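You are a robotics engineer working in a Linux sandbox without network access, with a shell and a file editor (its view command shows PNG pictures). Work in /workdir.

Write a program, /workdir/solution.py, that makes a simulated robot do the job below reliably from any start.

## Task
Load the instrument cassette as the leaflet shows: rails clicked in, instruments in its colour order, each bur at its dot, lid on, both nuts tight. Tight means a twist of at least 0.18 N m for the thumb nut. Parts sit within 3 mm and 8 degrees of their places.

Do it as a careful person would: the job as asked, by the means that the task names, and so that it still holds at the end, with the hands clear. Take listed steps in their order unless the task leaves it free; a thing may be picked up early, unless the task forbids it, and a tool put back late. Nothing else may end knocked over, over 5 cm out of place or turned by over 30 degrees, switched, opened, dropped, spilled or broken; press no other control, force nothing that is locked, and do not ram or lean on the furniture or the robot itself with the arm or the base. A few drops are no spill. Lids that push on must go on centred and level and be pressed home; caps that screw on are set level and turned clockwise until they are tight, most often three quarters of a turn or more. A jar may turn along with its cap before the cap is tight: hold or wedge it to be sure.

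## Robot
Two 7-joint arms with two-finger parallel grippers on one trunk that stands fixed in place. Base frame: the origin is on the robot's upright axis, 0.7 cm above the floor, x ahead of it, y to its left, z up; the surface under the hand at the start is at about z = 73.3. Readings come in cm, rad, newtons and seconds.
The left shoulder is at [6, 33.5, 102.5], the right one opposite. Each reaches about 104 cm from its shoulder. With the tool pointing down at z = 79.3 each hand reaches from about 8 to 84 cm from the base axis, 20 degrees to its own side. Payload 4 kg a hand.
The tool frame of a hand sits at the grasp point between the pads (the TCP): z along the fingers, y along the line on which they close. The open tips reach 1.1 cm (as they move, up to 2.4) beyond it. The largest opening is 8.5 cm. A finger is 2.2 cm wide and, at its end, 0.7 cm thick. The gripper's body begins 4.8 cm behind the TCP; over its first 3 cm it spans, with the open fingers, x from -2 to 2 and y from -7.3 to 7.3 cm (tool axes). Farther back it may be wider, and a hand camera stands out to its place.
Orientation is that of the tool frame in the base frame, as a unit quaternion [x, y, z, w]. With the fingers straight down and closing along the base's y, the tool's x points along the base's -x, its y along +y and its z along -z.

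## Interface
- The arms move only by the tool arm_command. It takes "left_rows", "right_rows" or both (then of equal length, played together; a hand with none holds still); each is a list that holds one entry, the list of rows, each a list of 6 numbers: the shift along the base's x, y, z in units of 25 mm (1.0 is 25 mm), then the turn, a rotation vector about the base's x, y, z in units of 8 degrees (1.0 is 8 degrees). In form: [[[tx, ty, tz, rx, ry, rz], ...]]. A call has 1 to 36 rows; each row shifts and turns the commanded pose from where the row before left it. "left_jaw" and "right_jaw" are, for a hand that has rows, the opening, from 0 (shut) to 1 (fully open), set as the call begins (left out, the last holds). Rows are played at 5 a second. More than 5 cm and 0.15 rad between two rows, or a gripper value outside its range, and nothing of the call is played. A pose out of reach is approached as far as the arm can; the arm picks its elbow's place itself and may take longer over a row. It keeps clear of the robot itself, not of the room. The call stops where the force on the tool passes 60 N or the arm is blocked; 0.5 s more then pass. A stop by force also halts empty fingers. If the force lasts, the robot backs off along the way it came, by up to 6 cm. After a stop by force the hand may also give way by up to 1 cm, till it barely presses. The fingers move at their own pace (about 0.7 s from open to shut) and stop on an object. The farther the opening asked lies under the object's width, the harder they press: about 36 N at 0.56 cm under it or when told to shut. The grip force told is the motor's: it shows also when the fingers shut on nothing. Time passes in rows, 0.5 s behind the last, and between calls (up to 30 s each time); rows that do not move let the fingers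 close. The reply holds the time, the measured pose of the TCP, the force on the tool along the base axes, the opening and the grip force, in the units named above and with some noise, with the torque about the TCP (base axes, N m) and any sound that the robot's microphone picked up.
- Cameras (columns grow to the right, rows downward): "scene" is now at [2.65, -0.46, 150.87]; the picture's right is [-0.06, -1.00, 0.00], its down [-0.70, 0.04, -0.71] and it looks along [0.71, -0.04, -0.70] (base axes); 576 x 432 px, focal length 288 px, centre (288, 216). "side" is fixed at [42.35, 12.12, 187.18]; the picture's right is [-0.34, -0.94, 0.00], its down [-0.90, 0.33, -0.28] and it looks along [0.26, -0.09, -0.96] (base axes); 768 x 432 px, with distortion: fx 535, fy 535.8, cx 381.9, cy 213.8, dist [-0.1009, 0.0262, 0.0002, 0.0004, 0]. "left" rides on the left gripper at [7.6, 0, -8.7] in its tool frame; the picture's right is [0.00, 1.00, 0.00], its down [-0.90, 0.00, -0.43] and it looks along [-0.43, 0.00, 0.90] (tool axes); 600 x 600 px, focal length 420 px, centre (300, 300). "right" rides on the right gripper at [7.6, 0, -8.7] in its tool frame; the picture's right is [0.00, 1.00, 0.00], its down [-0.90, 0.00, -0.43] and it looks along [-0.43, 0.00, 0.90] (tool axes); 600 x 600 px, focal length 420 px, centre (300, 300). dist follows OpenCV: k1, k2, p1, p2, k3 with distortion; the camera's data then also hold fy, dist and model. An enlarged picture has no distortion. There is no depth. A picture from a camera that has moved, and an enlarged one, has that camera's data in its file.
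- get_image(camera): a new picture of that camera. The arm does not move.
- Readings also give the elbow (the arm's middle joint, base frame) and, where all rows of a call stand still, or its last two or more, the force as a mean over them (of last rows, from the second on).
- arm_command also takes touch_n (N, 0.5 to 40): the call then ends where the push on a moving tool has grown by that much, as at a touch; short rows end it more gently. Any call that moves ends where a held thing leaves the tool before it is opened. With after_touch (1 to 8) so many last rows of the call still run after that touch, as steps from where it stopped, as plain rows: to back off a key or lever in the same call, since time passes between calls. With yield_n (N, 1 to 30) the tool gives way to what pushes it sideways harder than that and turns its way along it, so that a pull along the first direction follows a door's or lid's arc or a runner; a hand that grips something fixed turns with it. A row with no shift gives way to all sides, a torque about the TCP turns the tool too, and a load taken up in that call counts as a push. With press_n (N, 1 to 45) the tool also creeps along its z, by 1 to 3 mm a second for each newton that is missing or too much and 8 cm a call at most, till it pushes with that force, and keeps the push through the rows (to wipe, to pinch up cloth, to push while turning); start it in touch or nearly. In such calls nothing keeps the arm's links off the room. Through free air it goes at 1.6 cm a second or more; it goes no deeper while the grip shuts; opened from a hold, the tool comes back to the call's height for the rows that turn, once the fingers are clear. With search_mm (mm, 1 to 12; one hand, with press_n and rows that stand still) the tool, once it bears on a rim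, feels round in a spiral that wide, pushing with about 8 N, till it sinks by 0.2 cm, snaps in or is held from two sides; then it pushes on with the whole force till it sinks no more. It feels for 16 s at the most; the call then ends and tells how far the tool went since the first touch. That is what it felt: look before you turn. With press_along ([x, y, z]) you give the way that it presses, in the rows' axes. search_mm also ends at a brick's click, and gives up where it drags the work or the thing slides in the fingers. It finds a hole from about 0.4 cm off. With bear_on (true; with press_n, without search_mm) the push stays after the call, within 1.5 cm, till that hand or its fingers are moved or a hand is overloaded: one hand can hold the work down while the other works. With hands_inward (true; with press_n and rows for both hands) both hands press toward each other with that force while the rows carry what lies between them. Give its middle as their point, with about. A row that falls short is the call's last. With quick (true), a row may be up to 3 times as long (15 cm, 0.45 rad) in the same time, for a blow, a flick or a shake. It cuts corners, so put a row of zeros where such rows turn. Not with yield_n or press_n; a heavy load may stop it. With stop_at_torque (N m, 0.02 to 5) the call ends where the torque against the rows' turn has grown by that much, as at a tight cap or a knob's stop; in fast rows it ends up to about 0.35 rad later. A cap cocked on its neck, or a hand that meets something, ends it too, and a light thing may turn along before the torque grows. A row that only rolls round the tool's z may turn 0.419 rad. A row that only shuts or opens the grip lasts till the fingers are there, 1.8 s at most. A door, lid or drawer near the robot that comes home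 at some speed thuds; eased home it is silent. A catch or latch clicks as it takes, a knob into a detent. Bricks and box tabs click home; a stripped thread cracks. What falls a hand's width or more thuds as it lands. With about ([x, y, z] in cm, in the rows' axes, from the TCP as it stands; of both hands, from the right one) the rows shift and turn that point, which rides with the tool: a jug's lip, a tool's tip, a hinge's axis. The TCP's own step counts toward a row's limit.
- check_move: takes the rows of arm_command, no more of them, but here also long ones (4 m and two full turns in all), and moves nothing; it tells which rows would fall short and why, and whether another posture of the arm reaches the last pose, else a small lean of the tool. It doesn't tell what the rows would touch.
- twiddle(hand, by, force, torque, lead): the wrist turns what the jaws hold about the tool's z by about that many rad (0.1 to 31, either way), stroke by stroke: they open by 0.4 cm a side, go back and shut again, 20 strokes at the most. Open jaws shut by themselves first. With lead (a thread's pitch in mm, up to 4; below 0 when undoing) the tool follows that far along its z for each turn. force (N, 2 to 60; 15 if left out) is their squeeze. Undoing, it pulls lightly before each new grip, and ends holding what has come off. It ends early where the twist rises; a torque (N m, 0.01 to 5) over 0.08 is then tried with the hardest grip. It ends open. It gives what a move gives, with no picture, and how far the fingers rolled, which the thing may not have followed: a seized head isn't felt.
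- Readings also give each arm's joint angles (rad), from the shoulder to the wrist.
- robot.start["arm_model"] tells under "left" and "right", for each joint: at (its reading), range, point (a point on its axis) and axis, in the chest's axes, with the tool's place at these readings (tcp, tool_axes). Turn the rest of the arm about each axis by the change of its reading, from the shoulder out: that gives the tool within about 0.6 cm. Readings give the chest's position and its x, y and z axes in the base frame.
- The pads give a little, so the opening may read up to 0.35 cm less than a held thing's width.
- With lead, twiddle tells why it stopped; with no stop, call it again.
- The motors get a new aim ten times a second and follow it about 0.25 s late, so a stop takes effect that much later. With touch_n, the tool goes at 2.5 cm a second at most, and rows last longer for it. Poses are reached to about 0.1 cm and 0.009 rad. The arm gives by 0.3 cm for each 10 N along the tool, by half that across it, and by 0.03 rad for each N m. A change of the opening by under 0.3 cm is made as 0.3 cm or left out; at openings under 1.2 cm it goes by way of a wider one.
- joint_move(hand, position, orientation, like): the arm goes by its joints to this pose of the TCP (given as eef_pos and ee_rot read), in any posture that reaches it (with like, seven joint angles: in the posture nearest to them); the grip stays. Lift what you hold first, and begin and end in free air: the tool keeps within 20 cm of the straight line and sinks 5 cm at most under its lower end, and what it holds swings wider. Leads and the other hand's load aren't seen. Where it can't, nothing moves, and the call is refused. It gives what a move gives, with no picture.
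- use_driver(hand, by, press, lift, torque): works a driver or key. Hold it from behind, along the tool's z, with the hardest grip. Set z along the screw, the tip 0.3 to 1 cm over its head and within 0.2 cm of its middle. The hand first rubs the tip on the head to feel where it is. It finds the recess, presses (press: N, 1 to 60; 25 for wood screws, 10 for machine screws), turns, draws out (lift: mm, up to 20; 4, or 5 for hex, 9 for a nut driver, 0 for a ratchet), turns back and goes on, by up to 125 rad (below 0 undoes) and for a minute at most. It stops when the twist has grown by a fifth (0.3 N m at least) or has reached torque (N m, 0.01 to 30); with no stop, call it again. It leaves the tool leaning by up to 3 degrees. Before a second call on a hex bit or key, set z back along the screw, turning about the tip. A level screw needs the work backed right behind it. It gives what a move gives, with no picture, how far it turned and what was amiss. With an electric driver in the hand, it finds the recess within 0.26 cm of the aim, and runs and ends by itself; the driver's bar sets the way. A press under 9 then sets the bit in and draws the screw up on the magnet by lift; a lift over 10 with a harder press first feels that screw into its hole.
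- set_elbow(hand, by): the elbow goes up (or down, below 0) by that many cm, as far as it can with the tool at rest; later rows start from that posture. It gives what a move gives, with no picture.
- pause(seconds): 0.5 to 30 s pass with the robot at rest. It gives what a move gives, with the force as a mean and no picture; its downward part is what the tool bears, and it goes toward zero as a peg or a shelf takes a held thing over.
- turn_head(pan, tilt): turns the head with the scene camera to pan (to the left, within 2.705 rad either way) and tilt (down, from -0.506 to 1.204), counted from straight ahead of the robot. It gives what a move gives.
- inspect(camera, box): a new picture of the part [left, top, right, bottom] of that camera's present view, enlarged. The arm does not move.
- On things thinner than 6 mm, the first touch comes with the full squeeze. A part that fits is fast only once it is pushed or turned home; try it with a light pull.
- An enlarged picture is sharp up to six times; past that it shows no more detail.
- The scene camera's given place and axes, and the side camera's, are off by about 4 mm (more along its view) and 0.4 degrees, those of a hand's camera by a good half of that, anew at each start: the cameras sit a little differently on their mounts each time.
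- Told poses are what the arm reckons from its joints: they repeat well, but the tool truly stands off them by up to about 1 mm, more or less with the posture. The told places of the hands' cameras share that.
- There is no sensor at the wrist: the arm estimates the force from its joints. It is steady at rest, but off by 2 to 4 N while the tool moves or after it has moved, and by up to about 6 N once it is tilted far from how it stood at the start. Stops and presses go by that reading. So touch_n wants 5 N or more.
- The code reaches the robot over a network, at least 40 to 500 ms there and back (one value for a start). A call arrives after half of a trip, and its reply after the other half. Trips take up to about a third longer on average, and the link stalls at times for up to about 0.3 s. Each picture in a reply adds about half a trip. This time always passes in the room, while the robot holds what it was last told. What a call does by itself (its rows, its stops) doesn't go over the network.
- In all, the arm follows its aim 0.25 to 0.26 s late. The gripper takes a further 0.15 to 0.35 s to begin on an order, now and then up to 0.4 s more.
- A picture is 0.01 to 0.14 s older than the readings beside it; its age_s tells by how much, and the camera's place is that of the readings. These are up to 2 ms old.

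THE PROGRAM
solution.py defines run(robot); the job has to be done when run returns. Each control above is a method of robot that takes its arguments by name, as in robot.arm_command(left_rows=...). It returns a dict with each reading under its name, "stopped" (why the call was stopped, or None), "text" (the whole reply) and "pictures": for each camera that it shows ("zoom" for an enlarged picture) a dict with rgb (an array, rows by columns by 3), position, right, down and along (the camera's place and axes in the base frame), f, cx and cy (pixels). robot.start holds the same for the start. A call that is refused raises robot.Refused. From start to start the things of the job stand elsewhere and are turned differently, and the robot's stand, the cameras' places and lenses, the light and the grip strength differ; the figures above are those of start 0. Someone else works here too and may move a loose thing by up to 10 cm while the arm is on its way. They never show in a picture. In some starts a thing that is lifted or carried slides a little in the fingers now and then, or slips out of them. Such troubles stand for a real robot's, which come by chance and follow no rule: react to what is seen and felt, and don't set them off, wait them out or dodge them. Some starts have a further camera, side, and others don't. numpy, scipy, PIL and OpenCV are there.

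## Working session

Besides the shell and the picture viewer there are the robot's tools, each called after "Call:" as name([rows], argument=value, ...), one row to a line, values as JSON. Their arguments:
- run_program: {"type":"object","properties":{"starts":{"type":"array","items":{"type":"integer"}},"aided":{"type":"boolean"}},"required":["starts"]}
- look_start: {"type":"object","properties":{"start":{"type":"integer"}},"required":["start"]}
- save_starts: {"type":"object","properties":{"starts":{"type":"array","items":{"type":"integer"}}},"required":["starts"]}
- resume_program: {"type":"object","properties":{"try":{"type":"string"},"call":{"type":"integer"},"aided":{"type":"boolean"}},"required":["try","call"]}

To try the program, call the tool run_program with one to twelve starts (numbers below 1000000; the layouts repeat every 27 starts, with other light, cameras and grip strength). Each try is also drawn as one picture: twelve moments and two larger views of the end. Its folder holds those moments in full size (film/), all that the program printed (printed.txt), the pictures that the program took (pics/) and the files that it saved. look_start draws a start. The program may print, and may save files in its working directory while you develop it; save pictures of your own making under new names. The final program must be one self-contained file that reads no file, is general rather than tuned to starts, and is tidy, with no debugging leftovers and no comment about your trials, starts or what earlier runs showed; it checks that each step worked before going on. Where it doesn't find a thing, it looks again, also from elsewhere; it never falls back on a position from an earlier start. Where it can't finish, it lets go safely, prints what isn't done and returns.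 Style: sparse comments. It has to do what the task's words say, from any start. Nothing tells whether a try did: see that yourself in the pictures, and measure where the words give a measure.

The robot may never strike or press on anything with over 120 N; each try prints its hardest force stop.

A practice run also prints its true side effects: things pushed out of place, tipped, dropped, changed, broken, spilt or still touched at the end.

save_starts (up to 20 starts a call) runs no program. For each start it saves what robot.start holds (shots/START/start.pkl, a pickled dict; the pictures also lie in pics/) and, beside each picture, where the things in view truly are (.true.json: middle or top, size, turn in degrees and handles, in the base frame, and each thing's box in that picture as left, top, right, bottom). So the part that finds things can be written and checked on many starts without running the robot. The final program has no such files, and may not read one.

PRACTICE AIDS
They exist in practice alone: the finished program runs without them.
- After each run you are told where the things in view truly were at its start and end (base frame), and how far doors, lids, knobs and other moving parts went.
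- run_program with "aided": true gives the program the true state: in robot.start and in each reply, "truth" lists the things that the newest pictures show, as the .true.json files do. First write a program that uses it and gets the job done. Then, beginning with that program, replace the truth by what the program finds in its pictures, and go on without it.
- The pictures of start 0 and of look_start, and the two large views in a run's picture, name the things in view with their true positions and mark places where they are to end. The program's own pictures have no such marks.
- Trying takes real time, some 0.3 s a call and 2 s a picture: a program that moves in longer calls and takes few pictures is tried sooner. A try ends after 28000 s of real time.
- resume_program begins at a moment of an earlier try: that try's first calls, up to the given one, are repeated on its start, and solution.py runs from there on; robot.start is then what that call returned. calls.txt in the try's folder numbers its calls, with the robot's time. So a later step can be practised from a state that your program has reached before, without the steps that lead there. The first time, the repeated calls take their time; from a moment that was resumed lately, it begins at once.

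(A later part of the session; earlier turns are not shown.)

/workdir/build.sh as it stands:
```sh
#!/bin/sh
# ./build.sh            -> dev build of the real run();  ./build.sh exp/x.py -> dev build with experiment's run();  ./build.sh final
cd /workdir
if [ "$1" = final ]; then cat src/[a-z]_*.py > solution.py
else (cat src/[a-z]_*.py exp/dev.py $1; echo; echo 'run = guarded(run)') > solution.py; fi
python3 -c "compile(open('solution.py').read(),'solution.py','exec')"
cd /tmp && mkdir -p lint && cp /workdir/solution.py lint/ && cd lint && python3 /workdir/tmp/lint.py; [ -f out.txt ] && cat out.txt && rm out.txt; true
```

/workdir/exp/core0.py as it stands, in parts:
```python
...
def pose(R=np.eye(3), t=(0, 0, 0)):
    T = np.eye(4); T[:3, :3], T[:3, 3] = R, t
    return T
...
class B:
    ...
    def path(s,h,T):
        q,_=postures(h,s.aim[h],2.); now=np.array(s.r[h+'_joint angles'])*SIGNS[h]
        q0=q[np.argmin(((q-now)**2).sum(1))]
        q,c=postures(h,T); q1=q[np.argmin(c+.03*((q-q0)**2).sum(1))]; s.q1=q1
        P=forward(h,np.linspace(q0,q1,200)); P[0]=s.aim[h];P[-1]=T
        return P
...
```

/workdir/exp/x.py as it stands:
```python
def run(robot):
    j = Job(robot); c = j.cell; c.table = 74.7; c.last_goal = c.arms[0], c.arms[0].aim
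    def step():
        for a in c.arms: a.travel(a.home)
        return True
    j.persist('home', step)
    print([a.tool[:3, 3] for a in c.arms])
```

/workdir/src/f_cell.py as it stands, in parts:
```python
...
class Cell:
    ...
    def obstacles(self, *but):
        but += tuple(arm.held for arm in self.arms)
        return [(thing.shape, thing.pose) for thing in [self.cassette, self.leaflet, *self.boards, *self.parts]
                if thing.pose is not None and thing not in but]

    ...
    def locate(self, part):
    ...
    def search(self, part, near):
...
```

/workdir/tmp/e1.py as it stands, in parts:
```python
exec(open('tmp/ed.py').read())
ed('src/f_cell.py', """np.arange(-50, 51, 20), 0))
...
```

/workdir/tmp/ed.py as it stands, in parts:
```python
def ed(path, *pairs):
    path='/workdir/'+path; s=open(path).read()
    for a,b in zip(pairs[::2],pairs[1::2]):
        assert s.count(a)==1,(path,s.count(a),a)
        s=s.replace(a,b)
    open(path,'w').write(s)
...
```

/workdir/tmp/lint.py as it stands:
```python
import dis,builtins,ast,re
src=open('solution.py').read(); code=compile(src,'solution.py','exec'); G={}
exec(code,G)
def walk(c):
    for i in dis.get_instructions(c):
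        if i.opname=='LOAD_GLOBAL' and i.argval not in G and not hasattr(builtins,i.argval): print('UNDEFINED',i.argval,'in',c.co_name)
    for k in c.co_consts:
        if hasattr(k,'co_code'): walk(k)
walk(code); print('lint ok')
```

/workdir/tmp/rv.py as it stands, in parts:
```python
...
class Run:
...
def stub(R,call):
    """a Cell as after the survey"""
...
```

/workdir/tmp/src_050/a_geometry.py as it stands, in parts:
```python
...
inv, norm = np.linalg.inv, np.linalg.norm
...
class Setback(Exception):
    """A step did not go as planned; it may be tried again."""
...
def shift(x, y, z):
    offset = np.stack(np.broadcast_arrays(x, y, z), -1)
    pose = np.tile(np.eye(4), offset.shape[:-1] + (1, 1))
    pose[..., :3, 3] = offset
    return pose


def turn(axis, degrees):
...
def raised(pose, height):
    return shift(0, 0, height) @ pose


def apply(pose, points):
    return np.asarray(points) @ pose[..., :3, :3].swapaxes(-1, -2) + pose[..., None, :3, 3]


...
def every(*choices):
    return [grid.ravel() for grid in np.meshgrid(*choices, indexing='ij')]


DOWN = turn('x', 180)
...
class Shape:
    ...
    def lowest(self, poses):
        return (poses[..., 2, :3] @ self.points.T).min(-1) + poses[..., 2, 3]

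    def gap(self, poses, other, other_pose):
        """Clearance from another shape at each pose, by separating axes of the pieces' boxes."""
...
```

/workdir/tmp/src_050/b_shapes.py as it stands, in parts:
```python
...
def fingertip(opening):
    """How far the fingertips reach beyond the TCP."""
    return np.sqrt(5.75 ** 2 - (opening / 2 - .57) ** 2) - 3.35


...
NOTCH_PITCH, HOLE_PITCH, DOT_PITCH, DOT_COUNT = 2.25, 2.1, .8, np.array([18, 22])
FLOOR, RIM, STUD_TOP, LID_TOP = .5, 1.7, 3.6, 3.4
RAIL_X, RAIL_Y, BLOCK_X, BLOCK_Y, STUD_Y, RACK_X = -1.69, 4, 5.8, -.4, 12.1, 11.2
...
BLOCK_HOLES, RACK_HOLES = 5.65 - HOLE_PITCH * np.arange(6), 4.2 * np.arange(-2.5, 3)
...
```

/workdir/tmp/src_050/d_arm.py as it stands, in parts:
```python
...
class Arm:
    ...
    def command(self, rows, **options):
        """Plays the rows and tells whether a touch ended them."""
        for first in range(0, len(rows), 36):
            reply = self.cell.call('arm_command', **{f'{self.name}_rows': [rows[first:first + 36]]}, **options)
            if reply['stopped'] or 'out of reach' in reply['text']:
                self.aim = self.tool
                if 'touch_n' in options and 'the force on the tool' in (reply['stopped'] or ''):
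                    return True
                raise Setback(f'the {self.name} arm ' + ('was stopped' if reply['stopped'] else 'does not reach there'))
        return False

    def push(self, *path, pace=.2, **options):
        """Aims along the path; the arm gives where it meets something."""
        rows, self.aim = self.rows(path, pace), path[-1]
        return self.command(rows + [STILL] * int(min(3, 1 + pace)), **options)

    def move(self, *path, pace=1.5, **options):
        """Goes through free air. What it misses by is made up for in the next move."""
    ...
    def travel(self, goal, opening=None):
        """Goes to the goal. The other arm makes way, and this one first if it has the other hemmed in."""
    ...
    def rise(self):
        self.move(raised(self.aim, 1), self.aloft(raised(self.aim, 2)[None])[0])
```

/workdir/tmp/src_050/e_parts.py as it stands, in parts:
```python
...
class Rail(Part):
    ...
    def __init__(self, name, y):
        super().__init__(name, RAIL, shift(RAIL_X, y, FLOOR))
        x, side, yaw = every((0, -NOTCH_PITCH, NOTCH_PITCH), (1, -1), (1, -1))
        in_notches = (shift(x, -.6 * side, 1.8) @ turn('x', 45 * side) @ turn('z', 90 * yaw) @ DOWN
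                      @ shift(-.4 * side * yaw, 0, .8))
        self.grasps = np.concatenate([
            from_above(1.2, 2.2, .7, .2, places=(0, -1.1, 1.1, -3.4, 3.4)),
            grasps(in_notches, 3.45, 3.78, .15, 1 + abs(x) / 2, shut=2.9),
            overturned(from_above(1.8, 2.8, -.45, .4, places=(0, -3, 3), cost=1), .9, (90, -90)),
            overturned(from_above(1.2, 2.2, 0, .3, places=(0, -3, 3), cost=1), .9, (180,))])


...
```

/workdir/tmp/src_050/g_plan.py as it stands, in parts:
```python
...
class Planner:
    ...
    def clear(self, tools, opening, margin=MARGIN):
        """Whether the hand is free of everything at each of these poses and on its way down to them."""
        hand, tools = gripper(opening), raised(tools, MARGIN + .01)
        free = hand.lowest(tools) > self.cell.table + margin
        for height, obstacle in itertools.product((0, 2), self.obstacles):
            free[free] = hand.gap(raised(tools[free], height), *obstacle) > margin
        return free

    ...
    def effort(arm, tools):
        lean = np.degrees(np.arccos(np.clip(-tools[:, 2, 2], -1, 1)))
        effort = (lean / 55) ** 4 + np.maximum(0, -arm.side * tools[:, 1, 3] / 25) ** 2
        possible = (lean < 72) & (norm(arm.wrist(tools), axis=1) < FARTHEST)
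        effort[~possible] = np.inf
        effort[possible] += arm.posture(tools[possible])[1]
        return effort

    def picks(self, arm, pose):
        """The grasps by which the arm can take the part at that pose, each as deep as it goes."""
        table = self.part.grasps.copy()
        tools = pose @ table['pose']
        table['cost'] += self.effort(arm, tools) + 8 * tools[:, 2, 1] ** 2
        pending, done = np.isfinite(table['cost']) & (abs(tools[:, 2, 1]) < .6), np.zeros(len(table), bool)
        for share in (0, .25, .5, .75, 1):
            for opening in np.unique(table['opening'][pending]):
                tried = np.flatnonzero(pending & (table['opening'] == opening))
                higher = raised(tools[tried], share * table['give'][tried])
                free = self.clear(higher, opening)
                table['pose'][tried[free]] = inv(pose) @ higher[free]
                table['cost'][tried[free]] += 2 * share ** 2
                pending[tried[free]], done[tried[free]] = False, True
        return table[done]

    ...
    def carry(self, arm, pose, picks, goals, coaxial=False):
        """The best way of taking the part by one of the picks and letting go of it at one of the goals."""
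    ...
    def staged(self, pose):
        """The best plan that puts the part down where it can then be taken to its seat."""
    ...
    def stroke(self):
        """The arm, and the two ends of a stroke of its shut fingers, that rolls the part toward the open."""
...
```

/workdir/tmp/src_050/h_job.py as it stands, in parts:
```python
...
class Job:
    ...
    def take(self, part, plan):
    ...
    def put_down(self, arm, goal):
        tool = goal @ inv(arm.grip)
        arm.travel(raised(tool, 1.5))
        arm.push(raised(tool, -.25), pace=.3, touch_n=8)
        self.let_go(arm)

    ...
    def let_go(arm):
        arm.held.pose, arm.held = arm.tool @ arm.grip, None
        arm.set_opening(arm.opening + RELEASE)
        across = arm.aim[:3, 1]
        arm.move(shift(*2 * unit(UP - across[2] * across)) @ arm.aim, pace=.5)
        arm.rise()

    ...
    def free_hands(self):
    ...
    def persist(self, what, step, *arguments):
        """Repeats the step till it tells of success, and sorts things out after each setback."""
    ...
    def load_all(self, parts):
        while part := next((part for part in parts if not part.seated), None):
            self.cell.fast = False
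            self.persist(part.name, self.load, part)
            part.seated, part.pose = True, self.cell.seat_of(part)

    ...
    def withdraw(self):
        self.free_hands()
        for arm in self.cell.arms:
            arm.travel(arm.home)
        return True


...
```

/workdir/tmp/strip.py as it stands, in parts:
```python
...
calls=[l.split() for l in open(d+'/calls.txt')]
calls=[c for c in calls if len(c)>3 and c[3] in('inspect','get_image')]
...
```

View /workdir/tmp/A.png

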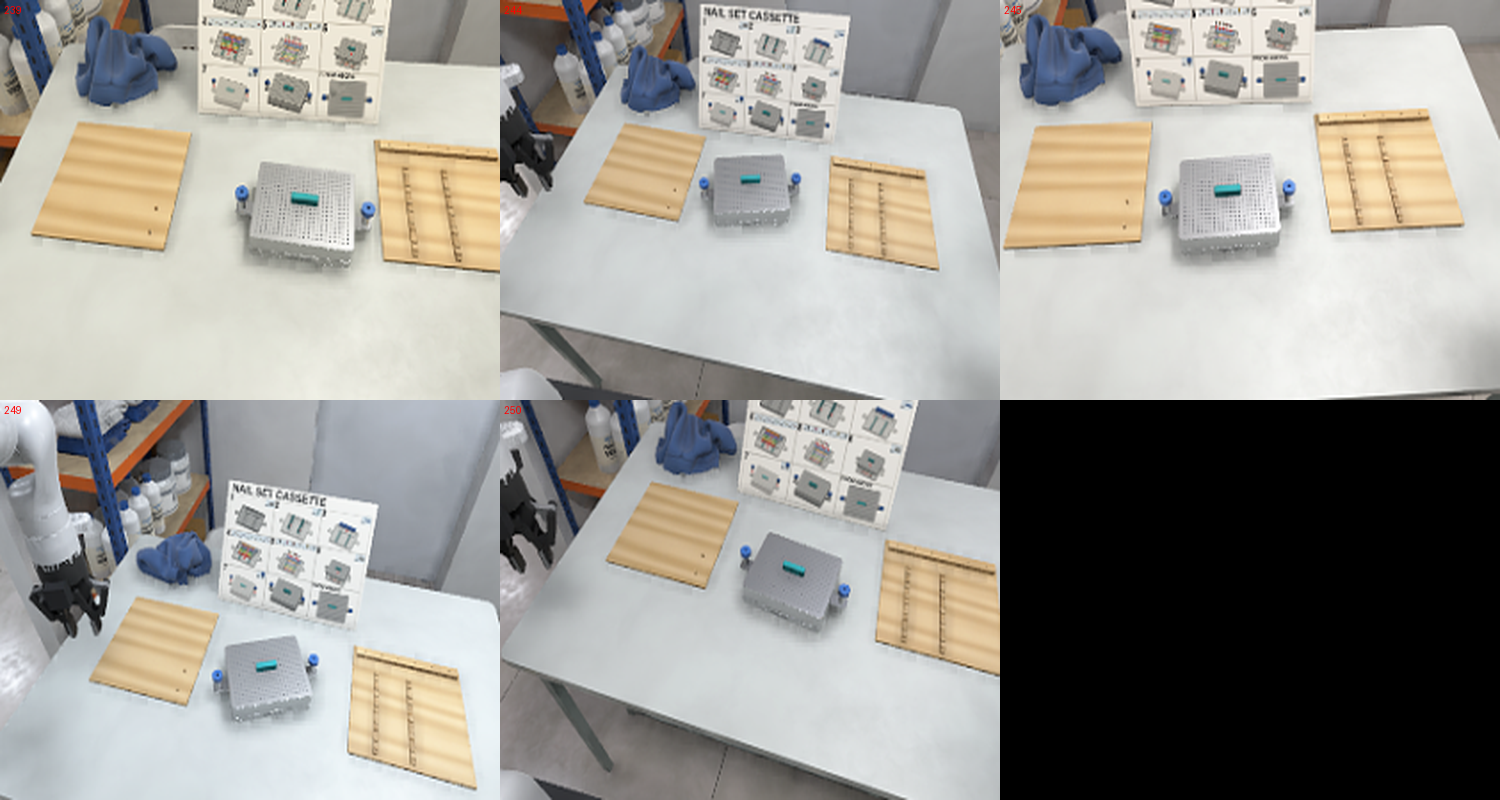

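```bash
cd /workdir; cat > tmp/blk.py <<'E'
import glob,re,os
import numpy as np
rows=[]
for d in sorted(glob.glob('runs/0[1-4]*_start*')):
    if not os.path.exists(d+'/out.txt'): continue
    p=False; Z=[]; blocked=False; heard=''
    for l in open(d+'/out.txt'):
        if '> insert bur block' in l: p=True; Z=[]
        elif p and ('jaw=' in l and Z): break
        elif p:
            m=re.search(r'#(\d+) \d+s [lr] rows=(\d+) +\[(.*?)\] F \[(.*?)\]',l)
            if m:
                z=float(m.group(3).split()[2]); f=float(m.group(4).split()[2])
                if m.group(2)=='3': Z.append((z,f))
                if 'blocked' in l: blocked=True
                if 'heard' in l: heard=l[l.index('heard'):][:14]
    if len(Z)>3:
        Z=np.array(Z); i=np.argmax(Z[:,1]>5); j=np.argmax(Z[:,1])
        rows.append((d[5:],round(Z[i,0]-Z[j,0],2),round(float(-np.diff(Z[:j+1,0]).min()),2) if j else 0,Z[j,1],blocked,heard))
print(len(rows), 'blocked',sum(r[4] for r in rows),'heard',sum(bool(r[5]) for r in rows))
print('sink 5N->max',np.percentile([r[1] for r in rows],[0,25,50,75,95,100]))
for r in sorted(rows,key=lambda r:-r[1])[:6]: print(r)
E
python3 tmp/blk.py
grep -h "arm was blocked" -B12 runs/04[5-9]_start*/out.txt | grep -E "blocked|> " | cut -c1-130 | head
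python3 - <<'E'
import re
for s in (240,243,244,248,250,241):
    L=[l.split() for l in open(f'runs/050_start{s}/calls.txt') if len(l.split())>3]
    t=[float(l[1]) for l in L]
    print(s,''.join(('p' if l[3] in('inspect','get_image') else str(min(9,int(round(t[i]-t[i-1]))))) for i,l in enumerate(L))[60:175])
E
```

```text
32 blocked 5 heard 0
sink 5N->max [0.     0.06   0.08   0.11   0.2975 1.54  ]
('040_start62', np.float64(1.54), 0.73, np.float64(4.2), False, '')
('018_start39', np.float64(0.38), 0.42, np.float64(0.5), False, '')
('049_start222', np.float64(0.23), 0.63, np.float64(43.8), False, '')
('045_start75', np.float64(0.2), 0.77, np.float64(39.7), False, '')
('045_start44', np.float64(0.18), 0.68, np.float64(40.9), False, '')
('049_start225', np.float64(0.14), 0.72, np.float64(45.4), False, '')
     #159 261s r rows=3 [68.7   9.87 77.83] F [-0.9  1.6  1.6] w 2.2 42.5 rel 0.05 -0.06 -0.00 |-2.1 -1.1 -0.2 stops so far: 1 sto
     #170 316s r rows=3 [68.75  9.73 77.44] F [-1.3  0.5  2.9] w 2.25 29.9 rel 0.01 -0.11 -0.10 |-2.0 -1.5 -0.3 stops so far: 1 st
     #112 185s r rows=3 [72.57  0.73 77.34] F [-2.8 -0.5  2.3] w 2.2 30.2 rel 0.01 -0.07 0.04 |-2.0 -0.9 0.1 stops so far: 1 stopp
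     #113 178s r rows=3 [67.1  10.19 78.5 ] F [-3.5 -1.8  1.3] w 2.21 42.8 rel 0.00 -0.13 -0.06 |-2.1 -1.6 -0.2 stops so far: 1 st
     #111 178s r rows=3 [68.08 -2.63 76.66] F [-1.4 -0.1  3.5] w 2.21 44.5 rel 0.01 -0.06 0.06 |-2.2 -1.0 0.1 stops so far: 1 stop
240 2p4p2222422222p2p6p2222p5pppp1121111222pppp6p2p43p2222p5pppp11211111111222252p2p2pppp3p2p53p2222p4pppp1122111112122
243 2p7p2222p5pppp1121112222pppp4p2p72p2222p5pppp11211111111222245p2p2pppp3p2p43p2222p4pppp112211112222pppp3p2p2p2222p4
244 p4p2222p4pppp1121111122pppp5p2p55p2222p6pppp11211111111222254p2p2pppp3p2p33p2222p4pppp1122111112222pppp3p2p2p2222p4
248 p2p55p2222p5pppp1121111222pppp4p2p42p2222p5pppp112111111121224p2p2ppppp3p2p45p2222p4pppp112211112122pppp3p2p3p2222p
250 1111222pppp4p2p91p2222p5ppp522222p2p2p47p2222p6pppp11211111122pppp3p2p54p2222p5pppp1121111111222243p2p2pppp3p2p43p2
241 p84p2222p6pppp2121112222pppp5p2p4p2222p5pppp212111211222222pppp3p2p444p2222p4pppp2122112112222pppp4p2p3p2222p4pppp2
```

```bash
cd /workdir; cat > tmp/blk.py <<'E'
import glob,re,os
import numpy as np
out=[]
for d in sorted(glob.glob('runs/0[0-4]*_start*')):
    if not os.path.exists(d+'/out.txt'): continue
    p=False; Z=[]
    for l in open(d+'/out.txt'):
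        if '> insert bur block' in l: p=True; Z=[]
        elif p and ('jaw=' in l and len(Z)>4): break
        elif p:
            m=re.search(r'#(\d+) \d+s [lr] rows=(\d+) .*?\[(.*?)\] F \[(.*?)\]',l)
            if m: Z.append((float(m.group(3).split()[2]),float(m.group(4).split()[2]),'heard' in l))
    if len(Z)>3:
        Z=np.array(Z); j=np.argmax(Z[:,1])
        if Z[j,1]<20: continue
        i=np.argmax(Z[:,1]>12)
        out.append((round(Z[i,0]-Z[j,0],2),d[5:],Z[:,2].any(),' '.join(f'{z-Z[j,0]:.2f}@{f:.0f}' for z,f,_ in Z[max(0,i-3):j+1])))
print(len(out),sum(o[2] for o in out),np.percentile([o[0] for o in out],[50,90,100]))
for o in sorted(out)[::-1][:8]: print(*o)
E
python3 tmp/blk.py
```

```text
28 0 [0.07  0.152 0.22 ]
0.22 049_start222 False 0.47@10 0.23@4 0.23@8 0.22@17 0.11@22 0.06@30 0.01@36 0.00@44
0.19 045_start75 False 0.22@1 0.20@4 0.20@11 0.19@18 0.19@24 0.03@28 0.02@34 0.00@40
0.18 045_start44 False 0.18@2 0.18@3 0.18@9 0.18@15 0.18@20 0.16@25 0.02@30 0.01@36 0.00@41
0.14 049_start225 False 0.86@1 0.18@1 0.14@5 0.14@13 0.13@19 0.12@26 0.03@31 0.01@38 0.00@45
0.13 049_start205 False 0.19@2 0.13@4 0.13@10 0.13@15 0.13@21 0.12@26 0.03@32 0.02@36 0.00@42
0.11 049_start217 False 0.15@-1 0.11@1 0.11@7 0.11@13 0.09@18 0.08@23 0.02@27 0.02@32 0.00@37
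0.1 049_start213 False 0.15@-0 0.11@2 0.11@9 0.10@14 0.08@18 0.07@23 0.02@28 0.01@32 0.00@37
0.1 045_start47 False 0.13@1 0.12@3 0.10@10 0.10@16 0.08@21 0.07@27 0.02@30 0.02@36 0.00@42
```

```bash
cd /workdir; cat tmp/strip.py; python3 - <<'E'
L=[l.split() for l in open('runs/050_start245/calls.txt') if len(l.split())>3]
t=[float(l[1]) for l in L]
for a in range(40,200,40): print(t[a],''.join(('p' if l[3] in('inspect','get_image') else str(min(9,int(round(t[i]-t[i-1]))))) for i,l in enumerate(L))[a:a+40])
E
python3 tmp/strip.py 050_start245 95 290 200
```

```text
import sys, glob, re
from PIL import Image, ImageDraw
d='runs/'+sys.argv[1]; t0,t1=map(float,sys.argv[2:4]); S=int(sys.argv[4]) if len(sys.argv)>4 else 200; step=int(sys.argv[5]) if len(sys.argv)>5 else 1
calls=[l.split() for l in open(d+'/calls.txt')]
calls=[c for c in calls if len(c)>3 and c[3] in('inspect','get_image')]
pics=[p for p in sorted(glob.glob(d+'/pics/*.png'),key=lambda p:int(p.split('/')[-1].split('_')[0])) if '/000_' not in p]
L=[(c,p) for c,p in zip(calls[len(calls)-len(pics):],pics) if t0<=float(c[1])<=t1][::step]
W=1600//S
A=Image.new('RGB',(W*S,(len(L)+W-1)//W*S))
for n,(c,p) in enumerate(L):
    im=Image.open(p).convert('RGB').resize((S,S)); ImageDraw.Draw(im).text((3,3),f"#{c[0]} {c[1]} {p.split('/')[-1][:-4]}",fill='red'); A.paste(im,(n%W*S,n//W*S))
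A.save('tmp/A.png'); print(len(L))
78.1 pp112111112222pppp3p2p44p2222p62p2pp2p6p
142.9 2p2p6p3p42p7p22228222224p2p44p2222p553p2
230.6 pp2p7p2222522223p2p44p2222p4pppp11211121
292.1 22pppp3p2p43p2222p6pppp11211111112222ppp
31
```

View /workdir/tmp/A.png

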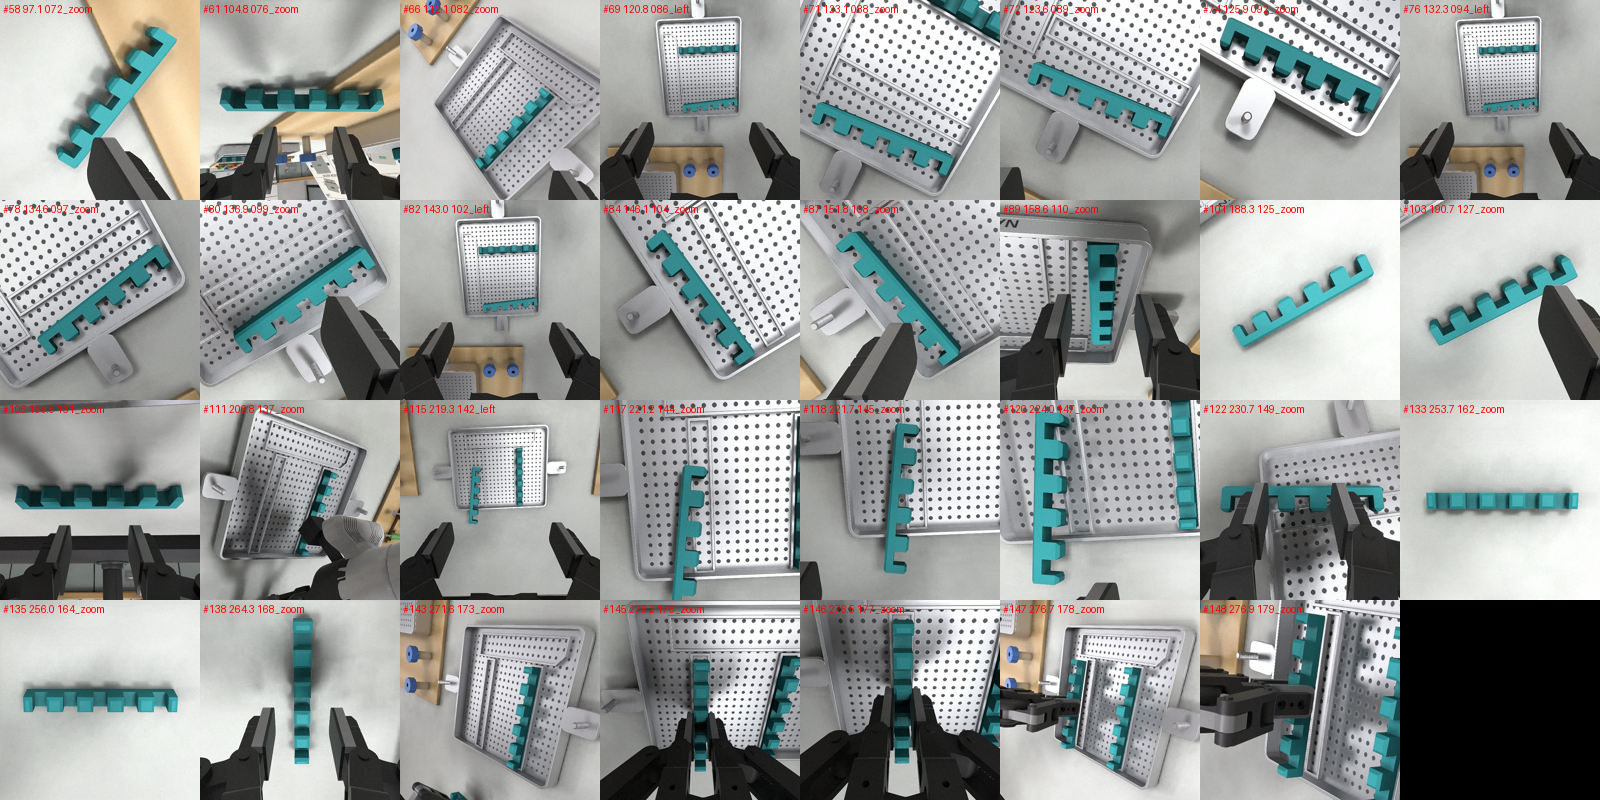

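```bash
cd /workdir; ls exp; cat > tmp/inbox.py <<'E'
exec(open('/workdir/tmp/rv.py').read())
R=Run('049_start213'); c=stub(R,40); c.leaflet.pose=None
rng=np.random.default_rng(1)
def survey(part,rolls,n,seated):
    for p in c.parts: p.pose=None
    for p in seated: p.pose=c.cassette.pose@p.seat
    res=[]
    while len(res)<n:
        roll=rng.choice(rolls); x,y,yaw=rng.uniform(-7,7),rng.uniform(-9,9),rng.uniform(0,360)
        P=turn('z',yaw)@turn('x',roll)@shift(*-part.shape.middle); P=shift(x,y,FLOOR+.01-part.shape.lowest(P))@P
        for h in (0,.3):
            W=c.cassette.pose@raised(P,h)
            if min(part.shape.gap(W[None],*o)[0] for o in c.obstacles(part))>0: break
        else: continue
        part.pose=W; pl=Planner(c,part); k=sum(len(pl.picks(a,W)) for a in c.arms)
        res.append((k,roll,round(x,1),round(y,1),round(yaw),h))
    bad=[r for r in res if not r[0]]
    print(part.name,len(bad),'of',n); 
    for r in bad[:14]: print('  ',*r[1:])
survey(c.rails[1],(90,-90,90,-90,0),120,c.rails[:1])
survey(c.block,(0,0,180,90,-90),60,c.rails)
E
time python3 tmp/inbox.py
```

```text
base0.py
base1.py
core0.py
dev.py
dev0.py
drag.py
e1.py
full.py
lid.py
nutdrop.py
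stuck0.py
tq.py
tumble.py
x.py
left rail 0 of 120
bur block 11 of 60
   180 0.0 0.1 162 0.3
   0 -0.5 1.4 182 0.3
   0 -0.7 -6.7 3 0.3
   0 -0.6 -1.8 181 0.3
   180 -0.4 -1.1 184 0.3
   0 0.9 -6.3 1 0.3
   180 0.3 -0.0 341 0.3
   0 -0.9 6.1 357 0.3
   180 -0.9 7.0 180 0.3
   0 0.4 -2.0 181 0.3
   0 -0.5 1.6 176 0.3
real	0m13.669s
user	0m13.011s
sys	0m0.270s
```

```bash
cd /workdir; head -40 exp/drag.py; cat > tmp/inbox2.py <<'E'
exec(open('/workdir/tmp/rv.py').read())
R=Run('049_start213'); c=stub(R,40); c.leaflet.pose=None
part=c.rails[1]; c.rails[0].pose=c.cassette.pose@c.rails[0].seat
ys=np.r_[np.arange(-2.4,-1,.3),np.arange(5.9,8.7,.25)]
print(' '*9,' '.join(f'{y:4.1f}' for y in ys))
for roll in (90,-90,0):
  for yaw in (0,6):
    s=[]
    for y in ys:
        P=turn('z',yaw)@turn('x',roll)@shift(*-part.shape.middle); P=shift(-1,y,FLOOR+.01-part.shape.lowest(P))@P
        for h in (0,.3):
            W=c.cassette.pose@raised(P,h)
            if min(part.shape.gap(W[None],*o)[0] for o in c.obstacles(part))>0: break
        else: s.append('   -'); continue
        part.pose=W; pl=Planner(c,part); s.append(f'{sum(len(pl.picks(a,W)) for a in c.arms):4d}')
    print(f'{roll:4d} {yaw:4d}',' '.join(s))
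E
time python3 tmp/inbox2.py
```

```text
def run(robot):
    job = Job(robot); c = job.cell; c.survey(); a = c.arms[1]
    y = c.cassette.pose[1, 3]
    names = ['grey'] if y > 9 else ['gold', 'brown'] if y > 5 else ['pink', 'grey', 'white']
    for p in c.burs:
        if p.colour not in names: continue
        try:
            c.locate(p)
            for axial, lateral, yaw in ((2, 0, 0), (0, 1.2, 0), (-2, 0, 0), (1, 0, 30)):
                P = p.pose; B = inv(c.boards[1].pose)
                head = apply(P, [(0, 0, 2.55)])[0] + UP * p.shape.halves[0, 0]
                F = shift(*head) @ turn('z', heading(P[:3, 2]))
                if (B @ F)[0, 1] > 0: lateral = -lateral
                tools = F @ turn('z', np.array([0, 180]) + (90 if lateral else 0)) @ DOWN @ shift(0, 0, -fingertip(0))
                tool = tools[Planner.effort(a, tools).argmin()]
                M = F @ shift(axial, lateral, 0) @ turn('z', yaw) @ inv(F)
                a.travel(raised(tool, 1), 0)
                a.push(raised(tool, -.35), pace=.2)
                say('T at', a.tool[2, 3] - tool[2, 3], a.reading('contact_force'))
                a.push(M @ a.aim, pace=.2)
                say('T end', (inv(M @ tool) @ a.tool)[:3, 3], a.reading('contact_force'))
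                a.camera.look(head, 8)
                a.move(raised(a.aim, 1), pace=.2); a.rise()
                c.locate(p)
                say('T', p.name, (axial, lateral, yaw), 'head in board', apply(B, [head])[0], 'dir', round(heading((B @ P)[:3, 2])), 'moved', apply(inv(F) @ p.pose, [(0, 0, 2.55)])[0], round(heading((inv(F) @ p.pose)[:3, 2])))
        except Setback as e:
            say('T fail', e); job.free_hands()
          -2.4 -2.1 -1.8 -1.5 -1.2  5.9  6.2  6.4  6.7  6.9  7.2  7.4  7.7  7.9  8.2  8.4  8.7
  90    0    0    0    0    0   10   76   76   76   76   76   12   12   12   12   12   37    -
  90    6    -    -    0    0    2   77   77   77   77   57   34   20   12    -    -    -    -
 -90    0    4    4    4    4    4   70   70   70   70   70    6    4    0    0    0   25    -
 -90    6    -    -    5    5    5   71   71   71   71   51   22    8    0    -    -    -    -
   0    0    4    4    4    4  102  125  123  123  123  123  119   12   12   12   12   12   72
   0    6    -    5    5   25   87  126  126  127  121  119  100   68   28   12    -    -    -
real	0m3.424s
user	0m3.304s
sys	0m0.157s
```

```bash
cd /workdir; python3 - <<'E'
exec(open('tmp/ed.py').read())
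ed('src/e_parts.py',
"""        x, side, yaw = every((0, -NOTCH_PITCH, NOTCH_PITCH), (1, -1), (1, -1))
""","""        x, side, yaw, shallow = every((0, -NOTCH_PITCH, NOTCH_PITCH), (1, -1), (1, -1), (0, 1))
""",
"""@ shift(-.4 * side * yaw, 0, .8))""","""@ shift(-(.4 + .7 * shallow) * side * yaw, 0, .8))""",
"""1 + abs(x) / 2, shut=2.9)""","""1 + abs(x) / 2 + 10 * shallow, shut=2.9)""")
ed('src/g_plan.py',
"""                free = self.clear(higher, opening)
""","""                free = self.clear(higher, opening)
                free[free] = self.clear(higher[free], opening - .8, -.05)
""",
'''"""The grasps by which the arm can take the part at that pose, each as deep as it goes."""''',
'''"""The grasps by which the arm can take the part, and nothing else, at that pose, each as deep as it goes."""''')
ed('src/d_arm.py',
"""raise Setback(f'the {self.name} arm ' + ('was stopped' if reply['stopped'] else 'does not reach there'))""",
"""raise Setback((reply['stopped'] or f'the {self.name} arm does not reach there').split(';')[0])""")
E
python3 tmp/inbox2.py; cat exp/nutdrop.py; cat > tmp/inbox3.py <<'E'
exec(open('/workdir/tmp/rv.py').read())
R=Run('049_start213'); c=stub(R,40); c.leaflet.pose=None
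for notch, part in zip(range(2, -3, -1), c.instruments): part.seat = shift(RAIL_X + notch * NOTCH_PITCH, 0, FLOOR + 1.15) @ turn('z', 90)
for p in (*c.rails,c.block,*c.instruments): p.pose=c.cassette.pose@p.seat
part=c.burs[1]; part.seat=c.block.seat@shift(BLOCK_HOLES[1],0,.3)
for x,y,z,yaw in ((5.7,8.78,1,0),(5.7,-8.78,1,180),(-8.52,0,.5,90),(-8.52,3,.5,-90),(8.52,3,.5,90),(4,-10.12,.5,0),(-4,-10.12,.5,180),(-4,10.12,.5,180)):
    part.pose=c.cassette.pose@shift(x,y,z)@turn('z',yaw)@turn('y',90)@shift(*-part.shape.middle); part.dead_ends=[]
    pl=Planner(c,part); P=np.concatenate([pl.picks(a,part.pose) for a in c.arms])
    try: s=bool(pl.stroke())
    except Setback: s=False
    print(x,y,len(P),np.unique(P['width']),'stroke',s)
E
python3 tmp/inbox3.py
```

```text
          -2.4 -2.1 -1.8 -1.5 -1.2  5.9  6.2  6.4  6.7  6.9  7.2  7.4  7.7  7.9  8.2  8.4  8.7
  90    0    0   10   10   10   20   88   88   88   88   88   24   24   24   24   24   24    -
  90    6    -    -    8    8   10   89   89   89   89   69   46   32   24    -    -    -    -
 -90    0    8    8    8    8    8   76   76   76   76   76   12    8    6    4    4    4    -
 -90    6    -    -   10   10   10   77   77   77   77   57   28   14    6    -    -    -    -
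   0    0    8    8    8    8  106  131  127  125  123  135  131   12   12   12   12   12   12
   0    6    -   10   10   30   93  128  126  127  121  119  100   68   28   12    -    -    -
def drop(j, part):
    c = j.cell
    rng = np.random.default_rng(int(c.cassette.pose[0, 3] * 1000))
    c.locate(part); P = Planner(c, part)
    arm = c.arms[0]
    picks = P.picks(arm, part.pose); picks = picks[picks['pose'][:, 2, 2] < -.999]
    x, y = rng.choice([-1, 1]) * rng.uniform(2.5, 5), rng.uniform(11, 14.5)
    place = c.cassette.pose @ shift(x, y, 7)
    goals = place @ turn('z', ALL_ROUND) @ turn('x', rng.uniform(25, 45)) @ shift(0, 0, -2)
    goals = goals[rng.permutation(24)[:8]]
    plan = P.carry(arm, part.pose, picks, goals)
    j.take(part, plan)
    arm.travel(plan.goal @ inv(arm.grip))
    pose = arm.tool @ arm.grip
    arm.set_opening(4); arm.held = None
    arm.rise()
    part.pose = raised(pose, c.table + .5 - part.shape.lowest(pose))
    arm.travel(arm.home); c.go_over(arm, part.centre, 30); arm.camera.look()
    print('dropped', [(apply(inv(c.cassette.pose), [t['centre']])[0].round(1).tolist(), round(t['tilt'])) for t in TRUTH.get('thumb nut', [])])
    return True
def run(robot):
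    j = Job(robot); c = j.cell
    j.persist('survey', c.survey)
    try:
        j.load_all([c.lid, c.nuts[0]])
        j.persist('drop', drop, j, c.nuts[1])
        j.load_all([c.nuts[1]])
        print('OK')
    except Setback as e: print('FAILED', e); j.free_hands()
    j.withdraw()
5.7 8.78 0 [] stroke True
5.7 -8.78 0 [] stroke True
-8.52 0 0 [] stroke True
-8.52 3 0 [] stroke True
8.52 3 0 [] stroke True
4 -10.12 0 [] stroke True
-4 -10.12 0 [] stroke True
-4 10.12 0 [] stroke True
```

```bash
cd /workdir; cat > exp/wall.py <<'E'
def lay_rail(j, part):
    c = j.cell
    rng = np.random.default_rng(int(c.cassette.pose[0, 3] * 1000))
    c.locate(part); P = Planner(c, part)
    y = rng.uniform(7.8, 8.25)
    goals = (c.cassette.pose @ shift(-1, y, RIM + .5) @ turn('x', -90) @ turn('z', [0, 180]) @ shift(*-part.shape.middle))
    plans = [P.carry(arm, part.pose, P.picks(arm, part.pose), raised(goals, h)) for h in (0, .4, 1, 2) for arm in c.arms]
    plan = next(filter(None, plans), None)
    if plan is None:
        plan = P.staged(part.pose); j.take(part, plan); j.put_down(plan.arm, plan.goal)
        return False
    arm = plan.arm
    j.take(part, plan)
    arm.travel(raised(plan.goal, 1) @ inv(arm.grip)); arm.move(plan.goal @ inv(arm.grip), pace=.3)
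    pose = arm.tool @ arm.grip
    j.let_go(arm)
    part.pose = raised(pose, c.table + .5 - part.shape.lowest(pose))
    c.locate(part)
    E = inv(c.cassette.pose) @ part.pose
    print('rail at', apply(E, [part.shape.middle])[0].round(2), 'up', E[:3, 2].round(1))
    return True
def lay_bur(j, part):
    c = j.cell
    c.locate(part); P = Planner(c, part); r = part.shape.halves[0, 0]
    rest = turn('z', [[90], [-90]]) @ turn('y', 90) @ shift(*-part.shape.middle) @ part.symmetries
    goals = (c.cassette.pose @ shift(-10.8, 0, r + .05) @ rest).reshape(-1, 4, 4)
    plan = min(filter(None, [P.carry(arm, part.pose, P.picks(arm, part.pose), goals) for arm in c.arms]), key=lambda p: p.cost)
    arm = plan.arm
    j.take(part, plan); j.put_down(arm, plan.goal)
    y = apply(inv(c.cassette.pose) @ part.pose, part.shape.centres[:1])[0, 1]
    T = c.cassette.pose @ shift([[-13.5], [-8.75 - 2 * r]], y, .15 + fingertip(0)) @ turn('z', [90, -90]) @ DOWN
    T = T[:, np.argmin(Planner.effort(arm, T[0]))]
    arm.travel(raised(T[0], 1), 0); arm.move(T[0], pace=.3); arm.push(T[1], pace=.1); arm.push(T[0], pace=.2); arm.rise()
    part.pose = c.cassette.pose @ shift(2.2, 0, 0) @ inv(c.cassette.pose) @ part.pose
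    c.locate(part)
    print(part.name, 'gap', round(-apply(inv(c.cassette.pose) @ part.pose, part.shape.centres[:1])[0, 0] - 8 - r, 2))
    return True
def run(robot):
    j = Job(robot); c = j.cell
    j.persist('survey', c.survey)
    try:
        j.persist('lay', lay_rail, j, c.rails[1])
        j.load_all([c.rails[1], c.block])
        print('rail OK')
        lying = [b for b in c.burs if b.pose is not None and abs(b.pose[2, 2]) < .5]
        part = lying[int(c.cassette.pose[0, 3] * 1000) % len(lying)]
        j.persist('lay', lay_bur, j, part)
        j.load_all([part])
        print('OK')
    except Setback as e: print('FAILED', e); j.free_hands()
    j.withdraw()
E
./build.sh exp/wall.py
```

```text
lint ok
```

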